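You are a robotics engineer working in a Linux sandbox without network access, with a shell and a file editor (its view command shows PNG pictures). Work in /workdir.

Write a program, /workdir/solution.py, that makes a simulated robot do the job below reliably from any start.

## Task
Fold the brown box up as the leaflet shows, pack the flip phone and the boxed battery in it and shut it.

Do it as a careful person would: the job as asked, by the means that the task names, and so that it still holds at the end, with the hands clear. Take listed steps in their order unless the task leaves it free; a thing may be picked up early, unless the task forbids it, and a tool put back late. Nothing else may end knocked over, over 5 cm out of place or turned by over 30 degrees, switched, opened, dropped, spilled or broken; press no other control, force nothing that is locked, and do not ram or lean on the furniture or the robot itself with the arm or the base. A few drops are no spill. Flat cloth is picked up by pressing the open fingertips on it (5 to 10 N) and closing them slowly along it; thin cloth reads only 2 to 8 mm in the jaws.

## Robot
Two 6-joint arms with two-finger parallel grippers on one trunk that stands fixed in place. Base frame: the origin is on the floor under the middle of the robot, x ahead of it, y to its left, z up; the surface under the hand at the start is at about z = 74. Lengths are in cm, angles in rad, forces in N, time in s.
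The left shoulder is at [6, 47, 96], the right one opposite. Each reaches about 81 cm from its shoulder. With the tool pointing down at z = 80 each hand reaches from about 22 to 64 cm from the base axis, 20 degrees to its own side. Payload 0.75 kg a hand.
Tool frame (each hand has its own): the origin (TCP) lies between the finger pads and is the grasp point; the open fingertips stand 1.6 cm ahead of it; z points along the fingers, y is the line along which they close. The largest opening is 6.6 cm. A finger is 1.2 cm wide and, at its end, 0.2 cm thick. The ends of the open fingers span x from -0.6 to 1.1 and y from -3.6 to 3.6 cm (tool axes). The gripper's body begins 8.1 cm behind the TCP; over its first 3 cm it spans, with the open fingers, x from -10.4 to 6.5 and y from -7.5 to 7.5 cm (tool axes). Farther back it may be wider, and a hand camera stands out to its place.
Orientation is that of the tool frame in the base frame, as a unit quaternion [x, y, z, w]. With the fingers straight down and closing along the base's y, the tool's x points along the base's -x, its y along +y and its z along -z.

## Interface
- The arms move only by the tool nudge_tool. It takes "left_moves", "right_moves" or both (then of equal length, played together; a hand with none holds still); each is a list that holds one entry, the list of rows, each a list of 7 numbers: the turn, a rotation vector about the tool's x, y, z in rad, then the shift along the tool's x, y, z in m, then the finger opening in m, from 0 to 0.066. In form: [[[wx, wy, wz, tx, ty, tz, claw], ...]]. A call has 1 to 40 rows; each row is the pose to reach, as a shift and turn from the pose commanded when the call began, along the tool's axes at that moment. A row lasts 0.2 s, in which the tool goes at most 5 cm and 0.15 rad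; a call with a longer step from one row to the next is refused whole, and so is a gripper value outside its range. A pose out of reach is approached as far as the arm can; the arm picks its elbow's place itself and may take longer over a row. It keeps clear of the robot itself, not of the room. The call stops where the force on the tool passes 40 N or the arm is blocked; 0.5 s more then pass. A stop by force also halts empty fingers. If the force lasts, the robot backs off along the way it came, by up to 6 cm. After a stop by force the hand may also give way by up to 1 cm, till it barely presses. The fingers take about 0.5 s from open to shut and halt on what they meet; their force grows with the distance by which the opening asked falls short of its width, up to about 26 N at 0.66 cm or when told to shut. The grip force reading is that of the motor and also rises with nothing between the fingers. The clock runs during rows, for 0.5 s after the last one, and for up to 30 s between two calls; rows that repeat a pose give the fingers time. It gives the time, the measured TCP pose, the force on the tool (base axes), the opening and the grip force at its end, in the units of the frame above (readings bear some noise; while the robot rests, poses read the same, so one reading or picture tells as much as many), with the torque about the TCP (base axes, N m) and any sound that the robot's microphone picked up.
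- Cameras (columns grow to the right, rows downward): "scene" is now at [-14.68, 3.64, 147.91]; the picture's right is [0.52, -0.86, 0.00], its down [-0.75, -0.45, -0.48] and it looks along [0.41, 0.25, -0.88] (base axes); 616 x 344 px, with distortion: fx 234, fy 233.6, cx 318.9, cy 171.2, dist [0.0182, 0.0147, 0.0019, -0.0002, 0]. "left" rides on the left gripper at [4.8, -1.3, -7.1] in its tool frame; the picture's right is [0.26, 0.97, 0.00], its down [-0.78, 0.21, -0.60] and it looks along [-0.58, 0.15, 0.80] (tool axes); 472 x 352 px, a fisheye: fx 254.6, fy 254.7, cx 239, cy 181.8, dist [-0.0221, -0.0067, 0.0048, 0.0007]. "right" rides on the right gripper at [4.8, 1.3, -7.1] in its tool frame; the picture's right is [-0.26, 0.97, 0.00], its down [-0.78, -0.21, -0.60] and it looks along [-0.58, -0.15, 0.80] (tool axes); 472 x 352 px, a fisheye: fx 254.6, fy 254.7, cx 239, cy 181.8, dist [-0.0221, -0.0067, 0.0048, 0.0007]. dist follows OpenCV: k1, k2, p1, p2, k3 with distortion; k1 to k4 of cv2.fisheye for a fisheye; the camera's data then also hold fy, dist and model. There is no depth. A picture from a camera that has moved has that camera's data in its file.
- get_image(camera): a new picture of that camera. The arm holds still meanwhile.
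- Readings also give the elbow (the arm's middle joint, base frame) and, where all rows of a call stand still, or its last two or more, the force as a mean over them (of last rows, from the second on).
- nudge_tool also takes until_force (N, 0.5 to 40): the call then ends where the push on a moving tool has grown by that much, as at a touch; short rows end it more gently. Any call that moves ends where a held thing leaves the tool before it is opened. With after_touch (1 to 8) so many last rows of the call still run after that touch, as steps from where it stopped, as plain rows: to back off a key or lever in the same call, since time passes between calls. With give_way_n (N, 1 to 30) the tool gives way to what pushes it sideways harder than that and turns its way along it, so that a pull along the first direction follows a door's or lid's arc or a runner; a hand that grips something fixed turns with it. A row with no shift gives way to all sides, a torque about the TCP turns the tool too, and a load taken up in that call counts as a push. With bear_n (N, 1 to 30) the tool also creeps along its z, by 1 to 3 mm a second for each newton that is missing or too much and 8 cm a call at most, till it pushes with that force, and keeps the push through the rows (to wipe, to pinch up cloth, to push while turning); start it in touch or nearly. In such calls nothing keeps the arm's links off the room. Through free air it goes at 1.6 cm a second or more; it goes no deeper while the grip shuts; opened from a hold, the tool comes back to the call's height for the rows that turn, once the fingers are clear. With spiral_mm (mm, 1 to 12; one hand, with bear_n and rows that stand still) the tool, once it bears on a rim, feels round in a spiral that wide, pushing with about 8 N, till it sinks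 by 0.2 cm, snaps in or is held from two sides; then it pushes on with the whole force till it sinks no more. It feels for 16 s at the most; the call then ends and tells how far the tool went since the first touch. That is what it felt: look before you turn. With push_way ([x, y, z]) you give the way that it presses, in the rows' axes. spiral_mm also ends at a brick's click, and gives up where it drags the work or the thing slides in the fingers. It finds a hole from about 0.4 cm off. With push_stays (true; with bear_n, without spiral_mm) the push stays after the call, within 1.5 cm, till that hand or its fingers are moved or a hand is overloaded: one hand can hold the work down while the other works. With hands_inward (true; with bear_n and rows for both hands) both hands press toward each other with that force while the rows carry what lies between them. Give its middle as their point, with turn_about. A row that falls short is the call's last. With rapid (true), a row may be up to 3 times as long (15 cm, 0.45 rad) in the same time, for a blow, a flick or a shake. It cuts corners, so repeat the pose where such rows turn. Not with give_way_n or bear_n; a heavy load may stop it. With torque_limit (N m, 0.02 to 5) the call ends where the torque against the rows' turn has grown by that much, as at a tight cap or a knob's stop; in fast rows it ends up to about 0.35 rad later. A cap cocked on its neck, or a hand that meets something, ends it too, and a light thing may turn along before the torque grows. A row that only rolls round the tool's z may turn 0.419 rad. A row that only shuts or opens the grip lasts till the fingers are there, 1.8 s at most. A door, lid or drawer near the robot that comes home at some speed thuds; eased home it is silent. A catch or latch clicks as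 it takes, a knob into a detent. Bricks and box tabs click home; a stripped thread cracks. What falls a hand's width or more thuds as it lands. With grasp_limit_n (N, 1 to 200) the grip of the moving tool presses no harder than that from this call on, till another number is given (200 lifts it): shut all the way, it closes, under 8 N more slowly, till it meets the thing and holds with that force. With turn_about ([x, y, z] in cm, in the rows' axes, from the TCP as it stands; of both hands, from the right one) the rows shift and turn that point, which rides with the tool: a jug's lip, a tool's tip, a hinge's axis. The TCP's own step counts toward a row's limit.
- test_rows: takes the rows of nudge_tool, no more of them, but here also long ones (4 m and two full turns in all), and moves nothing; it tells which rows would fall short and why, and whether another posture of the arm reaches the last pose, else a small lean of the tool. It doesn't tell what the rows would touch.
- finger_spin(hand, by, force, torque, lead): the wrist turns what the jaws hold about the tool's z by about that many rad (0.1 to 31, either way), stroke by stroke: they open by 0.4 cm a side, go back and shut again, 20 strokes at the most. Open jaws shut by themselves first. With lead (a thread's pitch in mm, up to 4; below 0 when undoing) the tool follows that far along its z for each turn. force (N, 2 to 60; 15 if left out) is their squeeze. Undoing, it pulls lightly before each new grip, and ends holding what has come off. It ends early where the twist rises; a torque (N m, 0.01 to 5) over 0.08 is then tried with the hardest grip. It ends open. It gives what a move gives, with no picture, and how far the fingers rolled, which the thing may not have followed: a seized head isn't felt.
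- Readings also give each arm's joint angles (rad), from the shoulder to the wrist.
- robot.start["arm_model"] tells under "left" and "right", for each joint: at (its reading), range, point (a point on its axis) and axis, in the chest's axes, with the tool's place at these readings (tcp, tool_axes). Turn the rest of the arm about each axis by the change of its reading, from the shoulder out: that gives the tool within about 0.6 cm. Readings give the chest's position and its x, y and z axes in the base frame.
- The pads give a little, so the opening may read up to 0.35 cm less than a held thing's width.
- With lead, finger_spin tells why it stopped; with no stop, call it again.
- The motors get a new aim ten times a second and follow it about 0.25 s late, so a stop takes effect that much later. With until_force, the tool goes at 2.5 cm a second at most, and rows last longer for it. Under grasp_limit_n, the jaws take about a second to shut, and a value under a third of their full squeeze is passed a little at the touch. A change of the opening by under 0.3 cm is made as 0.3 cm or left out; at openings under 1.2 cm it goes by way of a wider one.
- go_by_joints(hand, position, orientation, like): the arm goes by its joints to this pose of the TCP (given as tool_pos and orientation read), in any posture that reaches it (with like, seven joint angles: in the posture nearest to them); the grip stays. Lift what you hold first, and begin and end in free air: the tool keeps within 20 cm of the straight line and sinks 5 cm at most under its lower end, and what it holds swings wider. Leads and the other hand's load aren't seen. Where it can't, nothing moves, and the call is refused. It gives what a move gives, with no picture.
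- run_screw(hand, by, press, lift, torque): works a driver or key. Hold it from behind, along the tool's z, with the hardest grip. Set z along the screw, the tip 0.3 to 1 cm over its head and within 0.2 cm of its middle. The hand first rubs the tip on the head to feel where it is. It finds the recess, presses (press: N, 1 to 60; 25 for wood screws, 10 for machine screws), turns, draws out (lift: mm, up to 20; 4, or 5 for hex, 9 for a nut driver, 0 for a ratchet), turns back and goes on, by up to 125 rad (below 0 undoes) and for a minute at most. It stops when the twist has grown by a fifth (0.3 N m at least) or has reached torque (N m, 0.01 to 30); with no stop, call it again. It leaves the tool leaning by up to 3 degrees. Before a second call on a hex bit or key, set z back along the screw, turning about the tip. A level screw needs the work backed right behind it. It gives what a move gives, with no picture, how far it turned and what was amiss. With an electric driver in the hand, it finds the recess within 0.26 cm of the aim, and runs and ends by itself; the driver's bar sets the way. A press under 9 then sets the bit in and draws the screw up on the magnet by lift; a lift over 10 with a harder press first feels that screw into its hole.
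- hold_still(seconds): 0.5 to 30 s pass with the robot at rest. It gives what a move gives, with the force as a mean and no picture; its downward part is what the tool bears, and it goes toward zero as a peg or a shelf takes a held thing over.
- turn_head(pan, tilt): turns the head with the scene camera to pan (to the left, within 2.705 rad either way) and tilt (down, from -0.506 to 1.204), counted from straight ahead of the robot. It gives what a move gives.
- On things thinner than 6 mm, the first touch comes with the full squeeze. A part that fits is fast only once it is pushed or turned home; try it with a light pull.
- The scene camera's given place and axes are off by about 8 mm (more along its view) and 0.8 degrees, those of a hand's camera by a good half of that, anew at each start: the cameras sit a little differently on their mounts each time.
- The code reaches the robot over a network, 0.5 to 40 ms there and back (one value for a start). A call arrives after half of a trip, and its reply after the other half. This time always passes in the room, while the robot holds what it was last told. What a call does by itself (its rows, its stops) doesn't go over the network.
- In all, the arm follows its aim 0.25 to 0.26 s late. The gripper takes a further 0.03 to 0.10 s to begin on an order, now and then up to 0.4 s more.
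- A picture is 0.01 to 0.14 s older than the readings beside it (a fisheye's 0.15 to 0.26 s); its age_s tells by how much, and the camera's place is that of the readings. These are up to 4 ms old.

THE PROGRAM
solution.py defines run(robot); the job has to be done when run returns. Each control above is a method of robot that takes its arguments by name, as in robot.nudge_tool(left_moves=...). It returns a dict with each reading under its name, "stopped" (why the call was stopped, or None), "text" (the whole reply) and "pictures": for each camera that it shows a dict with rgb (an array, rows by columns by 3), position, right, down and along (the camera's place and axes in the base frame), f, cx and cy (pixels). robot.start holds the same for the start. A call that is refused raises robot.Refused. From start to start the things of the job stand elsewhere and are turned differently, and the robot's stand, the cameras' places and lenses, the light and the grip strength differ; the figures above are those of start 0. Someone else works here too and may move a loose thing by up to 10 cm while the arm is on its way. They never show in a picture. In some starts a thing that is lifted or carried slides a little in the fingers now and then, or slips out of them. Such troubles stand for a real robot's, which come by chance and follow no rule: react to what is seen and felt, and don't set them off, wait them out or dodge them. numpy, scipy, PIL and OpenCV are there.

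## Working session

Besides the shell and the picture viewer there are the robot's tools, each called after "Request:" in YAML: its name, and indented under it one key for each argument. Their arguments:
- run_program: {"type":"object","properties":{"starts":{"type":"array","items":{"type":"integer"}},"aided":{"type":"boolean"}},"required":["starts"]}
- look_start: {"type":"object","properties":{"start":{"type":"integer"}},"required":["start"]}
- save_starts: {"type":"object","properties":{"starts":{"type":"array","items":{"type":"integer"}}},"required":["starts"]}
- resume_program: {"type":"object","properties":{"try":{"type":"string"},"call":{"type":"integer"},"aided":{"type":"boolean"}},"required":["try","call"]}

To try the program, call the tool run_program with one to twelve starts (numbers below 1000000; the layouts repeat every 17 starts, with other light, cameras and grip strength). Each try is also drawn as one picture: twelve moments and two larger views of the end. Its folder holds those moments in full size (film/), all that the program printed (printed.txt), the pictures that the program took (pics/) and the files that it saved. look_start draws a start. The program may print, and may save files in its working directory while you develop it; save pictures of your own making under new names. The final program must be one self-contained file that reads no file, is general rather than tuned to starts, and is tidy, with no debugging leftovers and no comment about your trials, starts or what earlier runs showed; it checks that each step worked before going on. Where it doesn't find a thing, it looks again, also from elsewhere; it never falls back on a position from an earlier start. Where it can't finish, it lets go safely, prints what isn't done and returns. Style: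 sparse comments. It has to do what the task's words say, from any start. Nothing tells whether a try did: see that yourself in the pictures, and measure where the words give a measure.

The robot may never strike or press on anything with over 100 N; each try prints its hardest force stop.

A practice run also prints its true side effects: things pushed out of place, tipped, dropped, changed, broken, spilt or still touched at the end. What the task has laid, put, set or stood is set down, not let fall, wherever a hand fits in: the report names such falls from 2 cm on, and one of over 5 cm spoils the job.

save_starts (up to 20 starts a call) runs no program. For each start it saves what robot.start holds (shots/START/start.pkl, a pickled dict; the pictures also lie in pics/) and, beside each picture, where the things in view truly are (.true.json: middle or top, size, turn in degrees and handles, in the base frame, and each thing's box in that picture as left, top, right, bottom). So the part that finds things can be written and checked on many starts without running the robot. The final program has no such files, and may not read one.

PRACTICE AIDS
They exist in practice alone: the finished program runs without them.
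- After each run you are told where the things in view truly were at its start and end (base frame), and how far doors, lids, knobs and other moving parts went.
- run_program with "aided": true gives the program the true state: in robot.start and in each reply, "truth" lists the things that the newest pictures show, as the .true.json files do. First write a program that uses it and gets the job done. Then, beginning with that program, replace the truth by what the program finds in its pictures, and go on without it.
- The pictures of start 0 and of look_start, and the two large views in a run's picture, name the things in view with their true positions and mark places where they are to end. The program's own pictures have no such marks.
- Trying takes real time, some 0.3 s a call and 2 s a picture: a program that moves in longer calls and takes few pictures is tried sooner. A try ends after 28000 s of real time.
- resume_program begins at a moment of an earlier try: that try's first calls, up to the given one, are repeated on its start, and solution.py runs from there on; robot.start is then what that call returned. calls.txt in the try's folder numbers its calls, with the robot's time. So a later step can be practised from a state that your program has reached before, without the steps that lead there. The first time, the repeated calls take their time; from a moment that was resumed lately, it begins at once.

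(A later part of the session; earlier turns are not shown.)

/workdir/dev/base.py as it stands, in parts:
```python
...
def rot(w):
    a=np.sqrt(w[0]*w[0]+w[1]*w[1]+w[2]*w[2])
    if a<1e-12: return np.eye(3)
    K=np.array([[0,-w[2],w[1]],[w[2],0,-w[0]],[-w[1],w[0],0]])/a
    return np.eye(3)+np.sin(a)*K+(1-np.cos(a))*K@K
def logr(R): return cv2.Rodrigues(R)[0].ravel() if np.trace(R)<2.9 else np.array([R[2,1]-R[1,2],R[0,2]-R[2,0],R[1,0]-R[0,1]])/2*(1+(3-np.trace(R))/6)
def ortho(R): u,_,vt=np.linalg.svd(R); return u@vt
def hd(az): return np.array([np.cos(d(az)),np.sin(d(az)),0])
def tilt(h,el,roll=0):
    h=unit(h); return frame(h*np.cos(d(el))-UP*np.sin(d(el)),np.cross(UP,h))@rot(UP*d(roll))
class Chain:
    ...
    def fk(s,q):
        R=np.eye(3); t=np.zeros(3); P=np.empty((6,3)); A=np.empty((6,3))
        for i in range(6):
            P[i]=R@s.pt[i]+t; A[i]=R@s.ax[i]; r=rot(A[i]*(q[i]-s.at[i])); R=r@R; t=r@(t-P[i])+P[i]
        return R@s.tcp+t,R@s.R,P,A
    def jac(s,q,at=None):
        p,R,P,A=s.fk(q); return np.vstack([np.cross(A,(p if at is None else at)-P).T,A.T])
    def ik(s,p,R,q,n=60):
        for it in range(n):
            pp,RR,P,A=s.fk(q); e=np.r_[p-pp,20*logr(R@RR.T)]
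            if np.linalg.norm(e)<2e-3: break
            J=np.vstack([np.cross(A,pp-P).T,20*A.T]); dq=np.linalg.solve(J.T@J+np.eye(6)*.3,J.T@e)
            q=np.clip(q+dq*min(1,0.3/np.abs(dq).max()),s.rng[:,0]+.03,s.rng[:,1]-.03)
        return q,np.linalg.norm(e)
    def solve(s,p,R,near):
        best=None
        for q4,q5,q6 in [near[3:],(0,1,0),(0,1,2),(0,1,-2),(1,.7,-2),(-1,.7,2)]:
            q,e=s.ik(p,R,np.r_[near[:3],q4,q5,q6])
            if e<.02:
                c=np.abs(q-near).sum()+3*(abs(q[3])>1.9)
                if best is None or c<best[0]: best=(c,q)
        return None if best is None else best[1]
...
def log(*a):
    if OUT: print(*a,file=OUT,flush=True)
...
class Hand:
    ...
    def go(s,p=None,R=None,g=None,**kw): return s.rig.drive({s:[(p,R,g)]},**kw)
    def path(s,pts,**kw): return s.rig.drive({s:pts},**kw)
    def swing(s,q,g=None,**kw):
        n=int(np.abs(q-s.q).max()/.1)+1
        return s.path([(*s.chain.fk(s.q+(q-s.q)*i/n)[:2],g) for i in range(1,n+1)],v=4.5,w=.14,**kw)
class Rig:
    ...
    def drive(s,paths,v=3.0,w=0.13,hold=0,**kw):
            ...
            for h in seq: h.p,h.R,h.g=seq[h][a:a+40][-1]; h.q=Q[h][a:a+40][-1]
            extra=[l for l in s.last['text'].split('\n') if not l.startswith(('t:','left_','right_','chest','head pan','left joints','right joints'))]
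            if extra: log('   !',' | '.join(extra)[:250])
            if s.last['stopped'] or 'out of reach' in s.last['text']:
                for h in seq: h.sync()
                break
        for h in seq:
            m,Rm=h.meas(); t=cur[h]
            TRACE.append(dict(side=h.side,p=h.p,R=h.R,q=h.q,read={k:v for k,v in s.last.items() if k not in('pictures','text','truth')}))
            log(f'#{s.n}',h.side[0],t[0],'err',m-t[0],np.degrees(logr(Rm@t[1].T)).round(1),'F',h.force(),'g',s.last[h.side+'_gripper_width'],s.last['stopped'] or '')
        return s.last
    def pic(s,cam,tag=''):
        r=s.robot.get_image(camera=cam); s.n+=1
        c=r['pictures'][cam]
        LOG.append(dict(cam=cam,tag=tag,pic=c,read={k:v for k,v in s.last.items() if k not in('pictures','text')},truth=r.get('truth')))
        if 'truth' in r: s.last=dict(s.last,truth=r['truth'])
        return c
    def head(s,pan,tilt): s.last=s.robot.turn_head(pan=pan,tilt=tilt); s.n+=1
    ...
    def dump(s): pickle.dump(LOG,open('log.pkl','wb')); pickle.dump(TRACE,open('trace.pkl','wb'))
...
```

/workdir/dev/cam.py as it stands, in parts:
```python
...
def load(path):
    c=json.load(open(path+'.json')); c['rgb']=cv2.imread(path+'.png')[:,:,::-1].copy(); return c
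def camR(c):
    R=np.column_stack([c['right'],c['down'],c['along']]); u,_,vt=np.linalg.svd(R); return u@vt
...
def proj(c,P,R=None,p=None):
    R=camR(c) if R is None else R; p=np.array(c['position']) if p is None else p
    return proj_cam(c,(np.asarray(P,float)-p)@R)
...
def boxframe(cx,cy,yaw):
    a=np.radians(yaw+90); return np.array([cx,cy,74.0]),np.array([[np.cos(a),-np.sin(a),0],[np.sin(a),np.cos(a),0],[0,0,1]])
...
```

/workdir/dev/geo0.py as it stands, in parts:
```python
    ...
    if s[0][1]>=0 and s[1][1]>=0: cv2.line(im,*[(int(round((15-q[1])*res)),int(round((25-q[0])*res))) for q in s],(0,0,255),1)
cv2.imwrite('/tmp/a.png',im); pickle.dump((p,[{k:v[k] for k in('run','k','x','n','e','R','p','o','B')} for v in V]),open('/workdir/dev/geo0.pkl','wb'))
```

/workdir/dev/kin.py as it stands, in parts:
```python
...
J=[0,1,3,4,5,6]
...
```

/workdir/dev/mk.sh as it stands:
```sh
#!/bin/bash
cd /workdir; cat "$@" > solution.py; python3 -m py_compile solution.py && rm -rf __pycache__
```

Request:
run_program:
  starts: [2,6]
  aided: true

```text
start 2: the program ran to its end; ended at 270 s after 154 calls; force stops 0; side effects: none; picture: runs/006_start2/film.png
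truly, at the start (base frame, cm): brown box middle [34.9, 9.5, 74.1], turned -78.0 degrees; flip phone middle [29.2, 36.7, 74.9], turned -63.0 degrees; brown box inside top [35.1, 9.5, 74.3], turned -78.0 degrees; boxed battery middle [47.9, -9.3, 74.8], turned 177.0 degrees; brown box right side middle [37.3, -1.6, 74.1], turned to 0.0 degrees (shut 90.0, open 0.0); brown box right front ear middle [29.5, -3.3, 74.1], turned to -0.0 degrees (shut 90.0, open 0.0); brown box right back ear middle [44.9, 0.1, 74.1], turned to 0.0 degrees (shut 90.0, open 0.0); brown box front wall middle [27.2, 7.8, 74.1], turned to -0.0 degrees (shut 90.0, open 0.0); brown box wall top middle [24.8, 7.3, 74.1], turned to -0.0 degrees (shut 90.0, open 0.0); brown box left lid wing middle [47.7, 22.8, 74.1], turned to 0.0 degrees (shut 90.0, open 0.0); brown box inner wall middle [22.4, 6.7, 74.1], turned to -0.0 degrees (shut 90.0, open 0.0); brown box left back ear middle [40.1, 22.2, 74.1], turned to 0.0 degrees (shut 90.0, open 0.0); brown box back wall middle [42.5, 11.1, 74.1], turned to -0.0 degrees (shut 90.0, open 0.0); brown box right lid wing middle [52.1, 2.7, 74.1], turned to 0.0 degrees (shut 90.0, open 0.0); brown box left side middle [32.5, 20.5, 74.1], turned to 0.0 degrees (shut 90.0, open 0.0); brown box lid middle [49.7, 12.7, 74.1], turned to -0.0 degrees (shut 90.0, open 0.0)
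truly, at the end (base frame, cm): brown box middle [34.9, 9.5, 74.1], turned -78.0 degrees; flip phone middle [29.2, 36.7, 74.9], turned -63.0 degrees; brown box inside top [35.1, 9.5, 74.3], turned -78.0 degrees; boxed battery middle [47.9, -9.3, 74.8], turned 177.0 degrees; yellow charging lead middle [29.0, -43.7, 74.2]; red charging lead middle [29.0, -30.9, 74.2]; yellow small plug middle [42.1, -40.5, 74.4], turned -90.0 degrees; red large plug middle [42.2, -34.1, 74.4], turned -90.0 degrees; yellow large plug middle [42.2, -46.9, 74.4], turned -90.0 degrees; red small plug middle [42.1, -27.7, 74.4], turned -90.0 degrees; brown box left side middle [32.5, 20.5, 74.1], turned to 0.0 degrees (shut 90.0, open 0.0); brown box left back ear middle [40.1, 22.2, 74.1], turned to 0.0 degrees (shut 90.0, open 0.0); brown box left front ear middle [24.6, 18.8, 74.1], turned to -0.0 degrees (shut 90.0, open 0.0); brown box left lid wing middle [47.7, 22.8, 74.1], turned to 0.0 degrees (shut 90.0, open 0.0); brown box back wall middle [42.5, 11.1, 74.1], turned to -0.0 degrees (shut 90.0, open 0.0); brown box front wall middle [27.2, 7.8, 74.1], turned to -0.0 degrees (shut 90.0, open 0.0)
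truly, parts that move: brown box right side turns from 90 (shut) to 0 (open) degrees: 0 at the start, 0 to 0 on the way, 0 at the end; brown box right front ear turns from 90 (shut) to 0 (open) degrees: -0 at the start, -0 to -0 on the way, -0 at the end; brown box right back ear turns from 90 (shut) to 0 (open) degrees: 0 at the start, 0 to 0 on the way, 0 at the end; brown box front wall turns from 90 (shut) to 0 (open) degrees: -0 at the start, -0 to -0 on the way, -0 at the end; brown box wall top turns from 90 (shut) to 0 (open) degrees: -0 at the start, -0 to -0 on the way, -0 at the end; brown box left lid wing turns from 90 (shut) to 0 (open) degrees: 0 at the start, 0 to 0 on the way, 0 at the end; brown box inner wall turns from 90 (shut) to 0 (open) degrees: -0 at the start, -0 to -0 on the way, -0 at the end; brown box left back ear turns from 90 (shut) to 0 (open) degrees: 0 at the start, 0 to 0 on the way, 0 at the end

start 6: the program ran to its end; ended at 251 s after 152 calls; force stops 0; side effects: none; picture: runs/006_start6/film.png
truly, at the start (base frame, cm): brown box middle [37.3, 15.5, 74.1], turned -87.0 degrees; flip phone middle [42.1, 42.7, 74.9], turned -9.0 degrees; brown box inside top [37.5, 15.5, 74.3], turned -87.0 degrees; boxed battery middle [35.1, -5.7, 74.8], turned -18.0 degrees; brown box left side middle [36.7, 26.8, 74.1], turned to 0.0 degrees (shut 90.0, open 0.0); brown box right front ear middle [29.9, 3.8, 74.1], turned to -0.0 degrees (shut 90.0, open 0.0); brown box left front ear middle [28.7, 26.3, 74.1], turned to -0.0 degrees (shut 90.0, open 0.0); brown box left back ear middle [44.5, 27.2, 74.1], turned to 0.0 degrees (shut 90.0, open 0.0); brown box right side middle [37.9, 4.2, 74.1], turned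 to 0.0 degrees (shut 90.0, open 0.0); brown box wall top middle [27.0, 14.9, 74.1], turned to -0.0 degrees (shut 90.0, open 0.0); brown box front wall middle [29.5, 15.1, 74.1], turned to -0.0 degrees (shut 90.0, open 0.0); brown box inner wall middle [24.6, 14.8, 74.1], turned to -0.0 degrees (shut 90.0, open 0.0); brown box right back ear middle [45.7, 4.6, 74.1], turned to 0.0 degrees (shut 90.0, open 0.0); brown box left lid wing middle [52.1, 26.5, 74.1], turned to 0.0 degrees (shut 90.0, open 0.0); brown box back wall middle [45.1, 15.9, 74.1], turned to -0.0 degrees (shut 90.0, open 0.0); brown box right lid wing middle [53.2, 6.1, 74.1], turned to 0.0 degrees (shut 90.0, open 0.0)
truly, at the end (base frame, cm): brown box middle [37.3, 15.5, 74.1], turned -87.0 degrees; flip phone middle [42.1, 42.7, 74.9], turned -9.0 degrees; brown box inside top [37.5, 15.5, 74.3], turned -87.0 degrees; boxed battery middle [35.1, -5.7, 74.8], turned -18.0 degrees; yellow charging lead middle [34.0, -43.7, 74.2]; red charging lead middle [34.0, -30.9, 74.2]; brown box left front ear middle [28.7, 26.3, 74.1], turned to -0.0 degrees (shut 90.0, open 0.0); brown box left side middle [36.7, 26.8, 74.1], turned to 0.0 degrees (shut 90.0, open 0.0); yellow small plug middle [47.1, -40.5, 74.4], turned -90.0 degrees; red large plug middle [47.2, -34.1, 74.4], turned -90.0 degrees; brown box left back ear middle [44.5, 27.2, 74.1], turned to 0.0 degrees (shut 90.0, open 0.0); yellow large plug middle [47.2, -46.9, 74.4], turned -90.0 degrees; red small plug middle [47.1, -27.7, 74.4], turned -90.0 degrees; brown box front wall middle [29.5, 15.1, 74.1], turned to -0.0 degrees (shut 90.0, open 0.0); brown box wall top middle [27.0, 14.9, 74.1], turned to -0.0 degrees (shut 90.0,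 open 0.0); brown box inner wall middle [24.6, 14.8, 74.1], turned to -0.0 degrees (shut 90.0, open 0.0)
truly, parts that move: brown box left side turns from 90 (shut) to 0 (open) degrees: 0 at the start, 0 to 0 on the way, 0 at the end; brown box right front ear turns from 90 (shut) to 0 (open) degrees: -0 at the start, -0 to -0 on the way, -0 at the end; brown box left front ear turns from 90 (shut) to 0 (open) degrees: -0 at the start, -0 to -0 on the way, -0 at the end; brown box left back ear turns from 90 (shut) to 0 (open) degrees: 0 at the start, 0 to 0 on the way, 0 at the end; brown box right side turns from 90 (shut) to 0 (open) degrees: 0 at the start, 0 to 0 on the way, 0 at the end; brown box wall top turns from 90 (shut) to 0 (open) degrees: -0 at the start, -0 to -0 on the way, -0 at the end; brown box front wall turns from 90 (shut) to 0 (open) degrees: -0 at the start, -0 to -0 on the way, -0 at the end; brown box inner wall turns from 90 (shut) to 0 (open) degrees: -0 at the start, -0 to -0 on the way, -0 at the end
```

```bash
cd /workdir; grep -c . runs/006_start2/out.txt; grep '!' runs/006_*/out.txt | cut -c1-250; cat > dev/flat.py <<'E'
import sys; sys.path.insert(0,'/workdir/dev')
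from cam import *
import pickle
from scipy.optimize import least_squares
from scipy.ndimage import map_coordinates, gaussian_filter
np.set_printoptions(precision=2,suppress=True,linewidth=200)
chains=[[(-14.69,3.4),(-14.69,0)],[(-14.99,6.6),(-14.99,3.6)],[(-10.7,8.87),(-14.69,8.62),(-14.69,6.85)],
 [(-5.4,13.26),(-8.86,13.26),(-10.87,12.26),(-10.87,9.42)],[(5.38,13.45),(-5.38,13.45)],[(10.39,9.42),(10.39,12.26),(8.38,13.26),(5.4,13.26)],
 [(19.6,8.95),(18.3,12.22),(14.6,12.22),(13.1,11.62),(11.3,10.2),(10.62,9.0)],[(23.83,0),(23.83,7.06),(20.6,8.15)],
 [(-5.21,3.21),(-5.21,6.87),(-4.73,6.87),(-4.73,3.21),(-5.21,3.21)]]
X=[];N=[]
for ch in chains:
    for a,b in zip(ch,ch[1:]):
        for s in [np.array([a,b]),np.array([(b[0],-b[1]),(a[0],-a[1])])]:
            dd=s[1]-s[0]; n=max(1,int(np.linalg.norm(dd)/.35)); t=(np.arange(n)+1)/(n+1); X.append(s[0]+t[:,None]*dd); dd=dd/np.linalg.norm(dd); N.append(np.tile([dd[1],-dd[0]],(n,1)))
X=np.vstack(X);N=np.vstack(N); X=np.column_stack([X,np.full(len(X),.28)]); N=np.column_stack([N,np.zeros(len(N))])
def pose(v,x): return Rot.from_rotvec(x[3:]).as_matrix()@v['R'],v['p']+x[:3]
def match(v,x,rng):
    R,c=pose(v,x); cam=v['c']
    a=proj(cam,X,R,c); T=np.cross([0,0,1],N); t=proj(cam,X+0.02*T,R,c)-a; b=proj(cam,X+0.02*N,R,c)-a
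    n=np.column_stack([t[:,1],-t[:,0]]); n/=np.linalg.norm(n,axis=1)[:,None]; n*=np.sign((n*b).sum(1))[:,None]
    s=np.arange(-rng,rng+.01,0.25); Q=a[:,None]+s[None,:,None]*n[:,None]
    f=lambda im,Q: map_coordinates(im,[Q[...,1],Q[...,0]],order=1,cval=np.nan)
    g=f(v['ch'],Q-0.6*n[:,None])-f(v['ch'],Q+0.6*n[:,None]); bad=np.isnan(g)|~(f(v['free'],Q)>.99); g=np.where(bad,0,g)
    k=g.argmax(1); i=np.arange(len(k)); ok=(g[i,k]>10)&(k>0)&(k<len(s)-1)&(bad.mean(1)<.3)
    w=np.clip(g-0.6*g[i,k][:,None],0,None)*(np.abs(s[None]-s[k][:,None])<1.6); off=(w*s).sum(1)/(w.sum(1)+1e-9)
    return ok,a+off[:,None]*n,n
def resid(v,x,m):
    ok,q,n=m; R,c=pose(v,x); return ((proj(v['c'],X[ok],R,c)-q[ok])*n[ok]).sum(1)
def fit(c,o,B):
    im=c['rgb'].astype(float); ch=gaussian_filter(im[...,0]-im[...,2],0.6)
    dark=cv2.morphologyEx((im.max(2)<65).astype(np.uint8),cv2.MORPH_OPEN,np.ones((7,7))); free=1.0-cv2.dilate(dark,np.ones((7,7)))
    v=dict(c=c,ch=ch,free=free,R=B.T@camR(c),p=B.T@(np.array(c['position'])-o)); x=np.zeros(6)
    for rng in [35,25,20,15,10,6,4,3,2.5]:
        m=match(v,x,rng)
        if m[0].sum()<20: return None
        r=least_squares(lambda y:np.r_[resid(v,y,m),y[:3]*.3,y[3:]*5],x,loss='soft_l1',f_scale=max(.4,rng/8)); x=r.x
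    R,p=pose(v,x)
    return dict(R=B@R,p=o+B@p,n=int(m[0].sum()),e=np.median(np.abs(resid(v,x,m))),sd=np.sqrt(np.diag(np.linalg.inv(r.jac.T@r.jac))))
if __name__=='__main__':
    for run in sys.argv[1:]:
        L=pickle.load(open(f'/workdir/runs/{run}/log.pkl','rb')); t=[x for l in L for x in l['truth'] if x['name']=='brown box'][0]
        o,B=boxframe(*t['centre'][:2],t['yaw']); F=[fit(l['pic'],o,B) for l in L]
        pickle.dump(F,open(f'/workdir/runs/{run}/fit.pkl','wb')); print(run,[(f['n'],round(float(f['e']),2)) if f else None for f in F])
E
python3 dev/flat.py 006_start2 006_start6 | cut -c1-900
```

```text
77
006_start2 [(223, 0.14), (267, 0.08), (171, 0.15), (153, 0.15), (266, 0.09), (218, 0.07), (209, 0.08), (196, 0.09), (216, 0.11), (209, 0.13), (238, 0.13), (248, 0.07), (253, 0.06), (296, 0.07), (208, 0.09), (205, 0.09), (281, 0.09), (222, 0.12), (213, 0.13), (247, 0.08), (158, 0.11), (161, 0.1), (251, 0.07), (230, 0.09), (228, 0.07), (315, 0.1), (157, 0.08), (128, 0.07), (175, 0.08), (277, 0.1), (255, 0.08), (282, 0.08), (175, 0.07), (178, 0.08), (200, 0.09), (235, 0.11), (240, 0.1), (201, 0.1), (299, 0.1), (136, 0.08), (89, 0.18), (315, 0.09), (191, 0.07), (188, 0.07), (131, 0.08), (173, 0.07), (167, 0.08), (255, 0.09), (157, 0.09), (156, 0.09), (230, 0.07), (194, 0.07), (209, 0.07), (181, 0.08), (243, 0.13), (256, 0.14), (240, 0.11), (241, 0.08), (241, 0.09), (293, 0.08), (180, 0.08), (177, 0.07), (268, 0.12), (229, 0.07), (262, 0.07), (299, 0.09), (307, 0.08), (309, 0.08), (247, 0.09)
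006_start6 [(208, 0.07), (279, 0.08), (130, 0.06), (121, 0.07), (287, 0.08), (217, 0.1), (226, 0.11), (139, 0.06), (202, 0.08), (225, 0.07), (215, 0.07), (249, 0.06), (256, 0.07), (212, 0.07), (215, 0.09), (236, 0.09), (188, 0.06), (185, 0.07), (193, 0.06), (185, 0.07), (225, 0.1), (218, 0.12), (291, 0.08), (238, 0.08), (245, 0.08), (212, 0.1), (223, 0.08), (218, 0.08), (174, 0.05), (248, 0.08), (246, 0.08), (238, 0.08), (279, 0.09), (284, 0.08), (252, 0.05), (183, 0.09), (179, 0.09), (322, 0.09), (345, 0.1), (277, 0.1), (264, 0.1), (285, 0.09), (217, 0.09), (237, 0.1), (234, 0.08), (206, 0.08), (204, 0.07), (221, 0.07), (194, 0.07), (209, 0.08), (336, 0.1), (242, 0.1), (218, 0.07), (297, 0.1), (274, 0.12), (292, 0.09), (183, 0.11), (216, 0.08), (204, 0.1), (221, 0.08), (221, 0.09), (215, 0.09), (285, 0.07), (283, 0.1), (289, 0.11), (264, 0.08), (130, 0.08), (144, 0.09), (269, 0.09), (71
```

```bash
cd /workdir; cat > dev/off.py <<'E'
import sys; sys.path.insert(0,'/workdir/dev')
g={'__name__':'offline'}; exec(open('/workdir/dev/base.py').read(),g); globals().update({k:v for k,v in g.items() if not k.startswith('__')})
def start(n): return pickle.load(open(f'/workdir/shots/{n}/start.pkl','rb'))
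E
cat > dev/fit2.py <<'E'
from off import *
import matplotlib; matplotlib.use('Agg')
E
python3 -c "import matplotlib" ; cat > dev/fit2.py <<'E'
from off import *
for run,st in [('006_start2',2),('006_start6',6)]:
  T=pickle.load(open(f'/workdir/runs/{run}/trace.pkl','rb'))
  for side in ['left','right']:
    ch=Chain(start(st),side); E=[];TA=[];DQ=[]; qp=None
    for t in T:
        if t['side']!=side: continue
        r=t['read']; q=np.array(r[side+'_joint angles'])[JN]; J=ch.jac(q)
        tau=J.T@np.r_[r[side+'_contact_force'],np.array(r[side+'_ft_torque'])*100]/100
        if qp is not None: E.append(q-t['q']); TA.append(tau); DQ.append(t['q']-qp)
        qp=t['q']
    E=np.array(E);TA=np.array(TA);DQ=np.array(DQ)
    print(run,side)
    for j in range(6):
        k=np.polyfit(E[:,j],TA[:,j],1); big=np.abs(DQ[:,j])>.05
        print(j,'K',k,'res',np.std(TA[:,j]-np.polyval(k,E[:,j])).round(3),'err deg +',np.degrees(np.percentile(E[big&(DQ[:,j]>0),j],[10,50,90])),'-',np.degrees(np.percentile(E[big&(DQ[:,j]<0),j],[10,50,90])),'tau+',np.percentile(TA[big&(DQ[:,j]>0),j],[10,50,90]),'-',np.percentile(TA[big&(DQ[:,j]<0),j],[10,50,90]))
E
cd dev; python3 fit2.py
```

```text
006_start2 left
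0 K [23.87 -0.03] res 0.33 err deg + [-0.39 -0.29 -0.12] - [0.   0.19 0.44] tau+ [-0.59 -0.36  0.03] - [-0.18  0.17  0.53]
1 K [-27.06   0.58] res 0.832 err deg + [-0.31 -0.08  0.26] - [0.49 0.96 1.74] tau+ [-0.12  0.89  1.55] - [-0.67 -0.19  0.39]
2 K [244.23   0.8 ] res 1.598 err deg + [-0.91 -0.53 -0.35] - [-0.1   0.42  0.76] tau+ [-3.31 -2.78 -1.44] - [2.18 3.15 3.91]
3 K [2.7  0.06] res 0.203 err deg + [-1.28 -1.13 -0.61] - [-1.4  -0.75 -0.31] tau+ [-0.16 -0.04  0.27] - [-0.28  0.08  0.22]
4 K [-46.82   0.43] res 1.895 err deg + [-0.33  0.04  0.35] - [-0.3   0.16  0.59] tau+ [1.34 1.91 2.99] - [-2.4  -1.66 -0.08]
5 K [ 7.72 -0.05] res 0.067 err deg + [-0.82 -0.18  0.  ] - [0.64 0.87 1.05] tau+ [-0.16 -0.12 -0.04] - [0.03 0.11 0.15]
006_start2 right
0 K [26.33  0.17] res 0.527 err deg + [-0.3  -0.24 -0.09] - [0.13 0.23 0.33] tau+ [-0.52 -0.26  0.42] - [-0.21  0.15  1.08]
1 K [-28.25   0.51] res 1.122 err deg + [-0.58 -0.47  0.21] - [0.88 1.09 1.36] tau+ [0.55 1.35 2.09] - [-1.19 -0.27  0.59]
2 K [169.14   0.37] res 2.358 err deg + [-0.79 -0.48 -0.22] - [-0.73  0.4   0.76] tau+ [-3.82 -2.93 -1.65] - [2.16 3.12 3.78]
3 K [0.89 0.03] res 0.194 err deg + [-0.47 -0.32 -0.03] - [-0.24  0.08  0.67] tau+ [-0.18  0.11  0.28] - [-0.16  0.04  0.28]
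4 K [-0.45  0.  ] res 2.447 err deg + [-0.57 -0.05  0.46] - [0.03 0.21 0.4 ] tau+ [1.36 2.46 3.33] - [-2.63 -2.09  0.27]
5 K [6.89 0.01] res 0.058 err deg + [-0.59 -0.41 -0.04] - [-0.08  0.25  0.44] tau+ [-0.11 -0.07 -0.01] - [0.03 0.08 0.11]
006_start6 left
0 K [30.8   0.03] res 0.332 err deg + [-0.35 -0.27 -0.1 ] - [0.1  0.19 0.28] tau+ [-0.47 -0.25  0.02] - [-0.37  0.14  0.44]
1 K [-3.1   0.42] res 0.68 err deg + [-0.    0.1   0.19] - [0.61 1.01 1.43] tau+ [0.08 0.61 0.82] - [-0.24  0.33  0.82]
2 K [224.86   0.98] res 1.097 err deg + [-0.9  -0.63 -0.44] - [-0.05  0.19  0.46] tau+ [-2.8  -2.01 -1.24] - [1.2  2.38 3.04]
3 K [-1.49 -0.03] res 0.201 err deg + [-1.35 -0.79 -0.58] - [-1.19 -0.41 -0.15] tau+ [-0.1   0.15  0.23] - [-0.16  0.03  0.2 ]
4 K [-83.96   0.19] res 1.31 err deg + [-0.22  0.12  0.29] - [0.16 0.47 0.67] tau+ [-0.43  1.49  2.19] - [-1.74 -1.27 -0.43]
5 K [ 3.52 -0.03] res 0.063 err deg + [-0.37 -0.22  0.14] - [0.31 0.57 1.32] tau+ [-0.12 -0.07 -0.03] - [0.01 0.06 0.09]
006_start6 right
0 K [49.14 -0.05] res 0.607 err deg + [-0.41 -0.21  0.03] - [0.12 0.26 0.33] tau+ [-1.18 -0.3   0.35] - [-0.26  0.12  0.76]
1 K [0.8  0.42] res 1.393 err deg + [-0.76 -0.42 -0.12] - [0.71 1.16 1.72] tau+ [-1.07  0.56  2.21] - [-1.18 -0.23  2.15]
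2 K [130.4   -0.32] res 2.351 err deg + [-1.22 -0.39 -0.03] - [-0.23  0.45  1.08] tau+ [-4.02 -3.17 -1.67] - [1.49 3.01 4.08]
3 K [2.1  0.02] res 0.143 err deg + [-0.53  0.01  0.19] - [0.14 0.21 0.42] tau+ [-0.1   0.03  0.22] - [-0.15 -0.03  0.17]
4 K [ 9.28 -0.36] res 2.276 err deg + [-0.3   0.    0.79] - [0.04 0.35 0.76] tau+ [0.03 1.82 3.42] - [-3.66 -2.25  0.38]
5 K [5.3 0. ] res 0.056 err deg + [-0.68 -0.45 -0.24] - [0.09 0.17 0.36] tau+ [-0.09 -0.05 -0.01] - [0.02 0.05 0.1 ]Traceback (most recent call last):
  File "<string>", line 1, in <module>
    import matplotlib
ModuleNotFoundError: No module named 'matplotlib'
```

```bash
cd /workdir/dev; cat > fit3.py <<'E'
from off import *
from cam import camR
from scipy.optimize import least_squares
def grav(ch,q):
    p,R,P,A=ch.fk(q)
    # point masses: upper arm, forearm (2), wrist, gripper
    C=[(1,(P[1]*.35+P[2]*.65),.8),(2,(P[2]+P[3])/2,.32),(3,(P[3]*.3+P[4]*.7),.41),(4,(P[4]*.4+P[5]*.6),.12),(5,p+R@[-1.0,0,-11.5],.6)]
    return np.array([sum(A[i]@np.cross(c-P[i],[0,0,-9.8*m]) for k,c,m in C if k>=i) for i in range(6)])/100
def data(run,st,side):
    L=pickle.load(open(f'/workdir/runs/{run}/log.pkl','rb')); F=pickle.load(open(f'/workdir/runs/{run}/fit.pkl','rb')); T=pickle.load(open(f'/workdir/runs/{run}/trace.pkl','rb'))
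    ch=Chain(start(st),side); D=[]
    for l,f in zip(L,F):
        if l['cam']!=side or not f or f['n']<120 or f['e']>.2 or f['sd'][:3].max()>.6: continue
        r=l['read']; i=[k for k,t in enumerate(T) if t['side']==side and t['read']['t']==r['t']][0]; t=T[i]
        q=np.array(r[side+'_joint angles'])[JN]; tp=np.array(r[side+'_tool_pos']); tR=Rot.from_quat(r[side+'_orientation']).as_matrix(); c=l['pic']
        q,_=ch.ik(tp,tR,q)
        D.append(dict(q=q,e=q-t['q'],dq=t['q']-T[i-1]['q'],g=grav(ch,q),R=f['R'],p=f['p'],cp=tR.T@(c['position']-tp),cR=tR.T@camR(c)))
    return ch,D
def fit(ch,D,feats):
    cp=np.mean([x['cp'] for x in D],0); cR=ortho(np.mean([x['cR'] for x in D],0)); nf=len(feats)
    Fe=[np.array([f(x) for f in feats]).reshape(nf,6) for x in D]
    def res(x):
        out=[]
        for dd,fe in zip(D,Fe):
            p,R,P,A=ch.fk(dd['q']+d(x[:6]+(x[12:].reshape(nf,6)*fe).sum(0))); pc=p+R@(cp+x[6:9]); Rc=R@rot(d(x[9:12]))@cR
            w=logr(dd['R']@Rc.T); out.append(np.r_[dd['p']-pc+np.cross(w,p-pc),np.degrees(w)*.3])
        return np.array(out)
    x=least_squares(lambda x:np.r_[res(x).ravel(),x[:6]*.02,x[6:9]*.1,x[9:12]*.1,x[12:]*.02],np.zeros(12+6*nf),loss='soft_l1',f_scale=.2).x
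    r=res(x); return x,r
if __name__=='__main__':
  FE={'none':[],'g':[lambda x:x['g']],'g,dir':[lambda x:x['g'],lambda x:np.tanh(x['dq']/.02)],'g,e':[lambda x:x['g'],lambda x:np.degrees(x['e'])],'g,sg,dir':[lambda x:x['g'],lambda x:np.tanh(x['g']/.1),lambda x:np.tanh(x['dq']/.02)],'g,sg,dir,e':[lambda x:x['g'],lambda x:np.tanh(x['g']/.1),lambda x:np.tanh(x['dq']/.02),lambda x:np.degrees(x['e'])]}
  for run,st in [('006_start2',2),('006_start6',6)]:
    for side in ['left','right']:
        ch,D=data(run,st,side); print(run,side,len(D))
        for k,f in FE.items():
            x,r=fit(ch,D,f); print('  ',k,'rms',r[:,:3].std(0),r[:,3:].std(0)/.3)
        print('      off',x[:6],'mount',x[6:12]); print(x[12:].reshape(-1,6))
E
python3 fit3.py
```

```text
006_start2 left 37
   none rms [0.14 0.16 0.09] [0.31 0.36 0.89]
   g rms [0.14 0.16 0.09] [0.3  0.35 0.87]
   g,dir rms [0.12 0.15 0.08] [0.24 0.31 0.5 ]
   g,e rms [0.13 0.14 0.08] [0.29 0.39 0.6 ]
   g,sg,dir rms [0.12 0.15 0.08] [0.23 0.31 0.5 ]
   g,sg,dir,e rms [0.11 0.15 0.08] [0.22 0.3  0.49]
      off [ 0.07  0.14 -0.13  0.03  0.55 -4.43] mount [ 0.76 -0.22 -0.5  -0.15 -0.22  0.17]
[[-0.   -0.03 -0.07 -4.5  -0.94 -0.04]
 [-0.    0.14 -0.13  0.56  0.11  0.43]
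 [-0.17 -0.13 -0.24 -0.27 -0.15 -0.8 ]
 [-0.25 -0.02 -0.13  0.09 -0.25  0.01]]
006_start2 right 36
   none rms [0.3  0.23 0.19] [0.64 0.83 1.29]
   g rms [0.3  0.23 0.18] [0.64 0.72 1.21]
   g,dir rms [0.21 0.21 0.18] [0.55 0.56 0.87]
   g,e rms [0.27 0.22 0.17] [0.59 0.58 1.05]
   g,sg,dir rms [0.22 0.2  0.17] [0.53 0.55 0.86]
   g,sg,dir,e rms [0.22 0.2  0.16] [0.53 0.57 0.84]
      off [ 1.33  0.46 -0.33 -2.51 -2.87  0.46] mount [-0.15  0.04  0.41 -0.79  0.01  0.01]
[[ 0.   -0.15  0.42  5.63  1.52 -0.1 ]
 [ 0.    0.46 -0.33 -0.74  0.05 -0.71]
 [-0.37  0.16 -0.19 -0.36 -0.11 -1.24]
 [-0.26  0.34  0.03 -0.22 -0.15 -0.64]]
006_start6 left 37
   none rms [0.11 0.18 0.11] [0.43 0.36 0.77]
   g rms [0.1  0.18 0.1 ] [0.43 0.31 0.75]
   g,dir rms [0.1  0.16 0.08] [0.37 0.29 0.49]
   g,e rms [0.1  0.15 0.09] [0.42 0.3  0.53]
   g,sg,dir rms [0.09 0.16 0.07] [0.37 0.29 0.47]
   g,sg,dir,e rms [0.09 0.16 0.08] [0.37 0.28 0.46]
      off [-0.64  0.31 -0.2   0.53  1.4  -2.87] mount [-0.78  0.13  0.13 -0.26  0.    0.12]
[[-0.   -0.05 -0.06  0.09 -3.57 -0.1 ]
 [-0.    0.31 -0.2  -0.14  0.67 -0.52]
 [-0.15 -0.08 -0.11 -0.34 -0.09 -0.46]
 [ 0.05  0.02  0.12  0.15  0.25  0.3 ]]
006_start6 right 36
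   none rms [0.27 0.2  0.31] [0.59 0.82 1.14]
   g rms [0.27 0.2  0.3 ] [0.58 0.69 1.03]
   g,dir rms [0.23 0.16 0.28] [0.52 0.52 0.72]
   g,e rms [0.28 0.18 0.29] [0.58 0.56 0.74]
   g,sg,dir rms [0.23 0.15 0.28] [0.5  0.52 0.73]
   g,sg,dir,e rms [0.15 0.12 0.28] [0.49 0.5  0.7 ]
      off [ 2.2   0.29 -0.87 -5.07 -3.52 -1.43] mount [ 0.79 -0.08  0.    0.21 -0.03 -0.03]
[[ 0.   -0.03  0.44  1.45 -1.09 -0.21]
 [-0.    0.29 -0.87 -0.17  2.45 -1.79]
 [-0.54 -0.2  -0.29 -0.3  -0.29 -0.81]
 [-1.31 -0.08 -0.05  0.42 -0.08  0.47]]
```

```bash
cd /workdir; cat > dev/e6.py <<'E'
def run(robot):
    rig=Rig(robot); L,Rr=rig.L,rig.Rt
    try:
        Rr.go([30,-15,100])
        P=np.array([36,14,88.])
        R=tilt(hd(75),25); Rr.swing(Rr.chain.solve(np.array([34,0,91.]),R,Rr.q),6.6,hold=2)
        for h,g in [(-90,6.6),(-90,0),(0,6.6),(0,0),(-135,6.6)]:
            L.swing(L.chain.solve(P,tilt(hd(h-15),90),L.q),g,hold=4); rig.pic('right',f'{h} {g}')
        L.swing(L.chain.solve(np.array([33,22,92.]),tilt(hd(-15),90),L.q),6.6,hold=3); rig.pic('right')
        L.swing(L.chain.solve(np.array([33,22,92.]),tilt(hd(-105),90),L.q),6.6,hold=3); rig.pic('right')
        Rr.go([30,-15,100])
        for g in [6.6,5,3.5,2,1.3,0]: L.go(g=g,hold=4); rig.pic('left',str(g))
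        L.swing(L.chain.solve(np.array([33,40,100.]),tilt(hd(-15),90),L.q),6.6,hold=3)
        Rr.swing(Rr.chain.solve(np.array([33,-8,88.]),tilt(hd(70),90),Rr.q),6.6,hold=2)
        for g in [6.6,5,3.5,2,1.3,0]: Rr.go(g=g,hold=4); rig.pic('right',str(g))
        Rr.go([30,-25,100]); rig.head(0.2,0.95); rig.pic('scene')
    finally: rig.dump()
E
dev/mk.sh dev/base.py dev/e6.py
```

```text
(no output)
```

Request:
run_program:
  starts: [2]

```text
start 2: the program ran to its end; ended at 73 s after 46 calls; force stops 0; side effects: none; picture: runs/007_start2/film.png
truly, at the start (base frame, cm): brown box middle [34.9, 9.5, 74.1], turned -78.0 degrees; flip phone middle [29.2, 36.7, 74.9], turned -63.0 degrees; brown box inside top [35.1, 9.5, 74.3], turned -78.0 degrees; boxed battery middle [47.9, -9.3, 74.8], turned 177.0 degrees; brown box right side middle [37.3, -1.6, 74.1], turned to 0.0 degrees (shut 90.0, open 0.0); brown box right front ear middle [29.5, -3.3, 74.1], turned to -0.0 degrees (shut 90.0, open 0.0); brown box right back ear middle [44.9, 0.1, 74.1], turned to 0.0 degrees (shut 90.0, open 0.0); brown box front wall middle [27.2, 7.8, 74.1], turned to -0.0 degrees (shut 90.0, open 0.0); brown box wall top middle [24.8, 7.3, 74.1], turned to -0.0 degrees (shut 90.0, open 0.0); brown box left lid wing middle [47.7, 22.8, 74.1], turned to 0.0 degrees (shut 90.0, open 0.0); brown box inner wall middle [22.4, 6.7, 74.1], turned to -0.0 degrees (shut 90.0, open 0.0); brown box left back ear middle [40.1, 22.2, 74.1], turned to 0.0 degrees (shut 90.0, open 0.0); brown box back wall middle [42.5, 11.1, 74.1], turned to -0.0 degrees (shut 90.0, open 0.0); brown box right lid wing middle [52.1, 2.7, 74.1], turned to 0.0 degrees (shut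 90.0, open 0.0); brown box left side middle [32.5, 20.5, 74.1], turned to 0.0 degrees (shut 90.0, open 0.0); brown box lid middle [49.7, 12.7, 74.1], turned to -0.0 degrees (shut 90.0, open 0.0)
truly, at the end (base frame, cm): brown box middle [34.9, 9.5, 74.1], turned -78.0 degrees; flip phone middle [29.2, 36.7, 74.9], turned -63.0 degrees; brown box inside top [35.1, 9.5, 74.3], turned -78.0 degrees; boxed battery middle [47.9, -9.3, 74.8], turned 177.0 degrees; red charging lead middle [29.0, -30.9, 74.2]; red small plug middle [42.1, -27.7, 74.4], turned -90.0 degrees; red large plug middle [42.2, -34.1, 74.4], turned -90.0 degrees; yellow charging lead middle [29.0, -43.7, 74.2]; brown box left back ear middle [40.1, 22.2, 74.1], turned to 0.0 degrees (shut 90.0, open 0.0); brown box left side middle [32.5, 20.5, 74.1], turned to 0.0 degrees (shut 90.0, open 0.0); yellow small plug middle [42.1, -40.5, 74.4], turned -90.0 degrees; brown box right front ear middle [29.5, -3.3, 74.1], turned to -0.0 degrees (shut 90.0, open 0.0); brown box left lid wing middle [47.7, 22.8, 74.1], turned to 0.0 degrees (shut 90.0, open 0.0); brown box left front ear middle [24.6, 18.8, 74.1], turned to -0.0 degrees (shut 90.0, open 0.0); brown box right side middle [37.3, -1.6, 74.1], turned to 0.0 degrees (shut 90.0, open 0.0); yellow large plug middle [42.2, -46.9, 74.4], turned -90.0 degrees
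truly, parts that move: brown box right side turns from 90 (shut) to 0 (open) degrees: 0 at the start, 0 to 0 on the way, 0 at the end; brown box right front ear turns from 90 (shut) to 0 (open) degrees: -0 at the start, -0 to -0 on the way, -0 at the end; brown box right back ear turns from 90 (shut) to 0 (open) degrees: 0 at the start, 0 to 0 on the way, 0 at the end; brown box front wall turns from 90 (shut) to 0 (open) degrees: -0 at the start, -0 to -0 on the way, -0 at the end; brown box wall top turns from 90 (shut) to 0 (open) degrees: -0 at the start, -0 to -0 on the way, -0 at the end; brown box left lid wing turns from 90 (shut) to 0 (open) degrees: 0 at the start, 0 to 0 on the way, 0 at the end; brown box inner wall turns from 90 (shut) to 0 (open) degrees: -0 at the start, -0 to -0 on the way, -0 at the end; brown box left back ear turns from 90 (shut) to 0 (open) degrees: 0 at the start, 0 to 0 on the way, 0 at the end
```

```bash
cd /workdir/dev; cat > g1.py <<'E'
from fit3 import *
from cam import proj
import cv2
X={}
for side in ['left','right']:
    ch,D=data('006_start2',2,side); x,r=fit(ch,D,[]); X[side]=(ch,x,np.mean([a['cp'] for a in D],0),ortho(np.mean([a['cR'] for a in D],0)))
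pickle.dump({k:v[1:] for k,v in X.items()},open('cal2.pkl','wb'))
def tool(side,r):
    ch,x,cp,cR=X[side]; p,R,_,_=ch.fk(np.array(r[side+'_joint angles'])[JN]+d(x[:6])); return p,R,p+R@(cp+x[6:9]),R@rot(d(x[9:12]))@cR
L=pickle.load(open('/workdir/runs/007_start2/log.pkl','rb')); ims=[]
for i,ax in [(0,1),(1,1),(2,0),(3,0),(5,0),(6,1)]:
    l=L[i]; p,R,_,_=tool('left',l['read']); _,_,pc,Rc=tool('right',l['read']); res=22
    a,z=np.meshgrid(np.arange(-13,13,1/res),np.arange(-22,3,1/res)); Q=np.zeros(a.shape+(3,)); Q[...,ax]=a; Q[...,2]=z
    m=proj(l['pic'],p+Q@R.T,Rc,pc).astype(np.float32); im=cv2.remap(l['pic']['rgb'],m[...,0],m[...,1],cv2.INTER_CUBIC)[:,:,::-1]
    im=(255*(im/255.)**.55).astype(np.uint8).copy()
    for k in range(-12,13,2): cv2.line(im,((k+13)*res,0),((k+13)*res,999),(255,0,0) if k else (0,0,255),1)
    for k in range(-22,3,2): cv2.line(im,(0,(k+22)*res),(999,(k+22)*res),(255,0,0) if k else (0,0,255),1)
    cv2.putText(im,'xy'[ax]+str((R.T@(pc-p)).round(1)),(5,20),0,.6,(0,255,255),2); ims.append(im)
cv2.imwrite('/tmp/a.png',np.vstack([np.hstack(ims[:3]),np.hstack(ims[3:])]))
E
python3 g1.py; grep '!' ../runs/007_start2/out.txt
```

```text
(no output)
```

View /tmp/a.png

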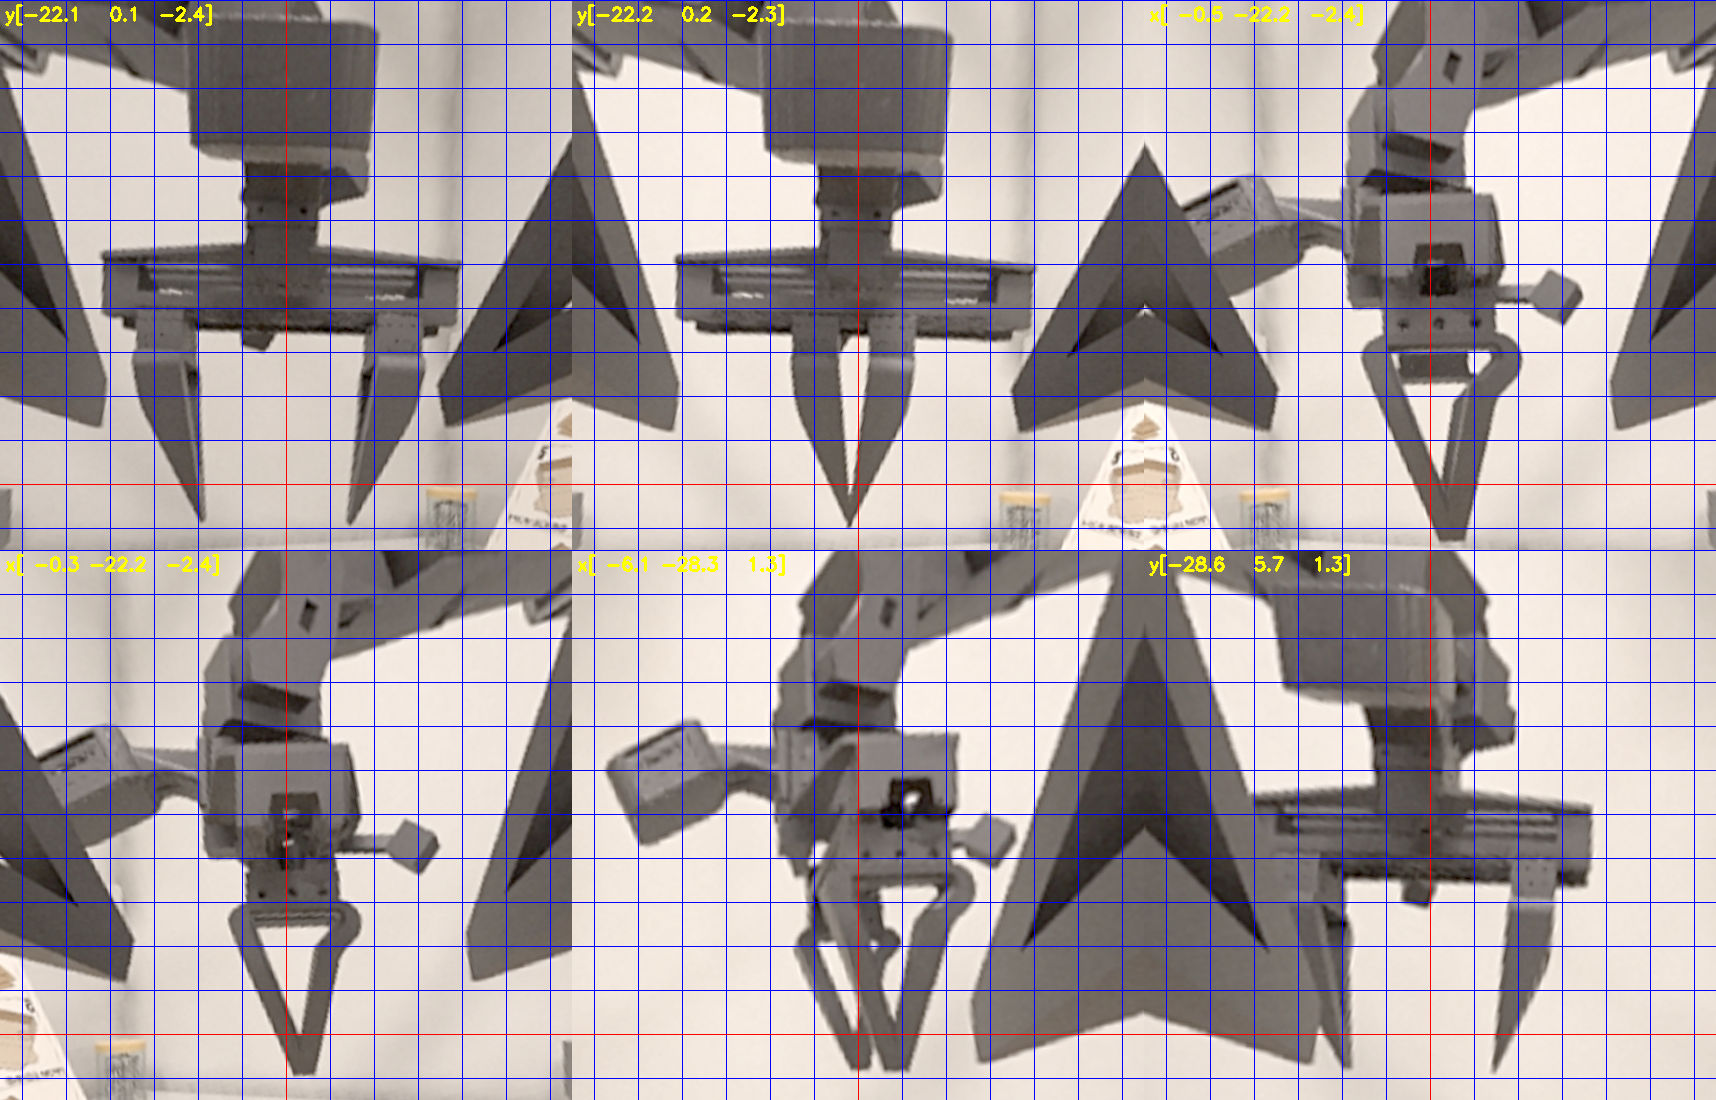

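```bash
cd /workdir/dev; cat > g2.py <<'E'
from off import *
from cam import *
ims=[]
for s,z in [(1,83.3),(10,83.3)]+[(s,74) for s in (0,1,2,3,7,10,14,16)]:
    c=start(s)['pictures']['scene']; res=4.6
    V,U=np.meshgrid(np.arange(62,-38,-1/res),np.arange(85,-5,-1/res)); m=proj(c,np.stack([U,V,np.full_like(U,z)],-1)).astype(np.float32)
    im=cv2.remap(c['rgb'],m[...,0],m[...,1],cv2.INTER_CUBIC)[:,:,::-1].copy()
    for x in range(0,90,10): cv2.line(im,(0,int((85-x)*res)),(999,int((85-x)*res)),(255,0,0) if x!=20 and x!=60 else (0,0,255),1)
    for y in range(-30,70,10): cv2.line(im,(int((62-y)*res),0),(int((62-y)*res),999),(255,0,0) if y else (0,0,255),1)
    cv2.putText(im,f'{s} z={z}',(5,400),0,.7,(0,255,255),2); ims.append(im)
ims+=[ims[0]*0]*2
cv2.imwrite('/tmp/a.png',np.vstack([np.hstack(ims[i:i+4]) for i in (0,4,8)]))
E
python3 g2.py
```

```text
(no output)
```

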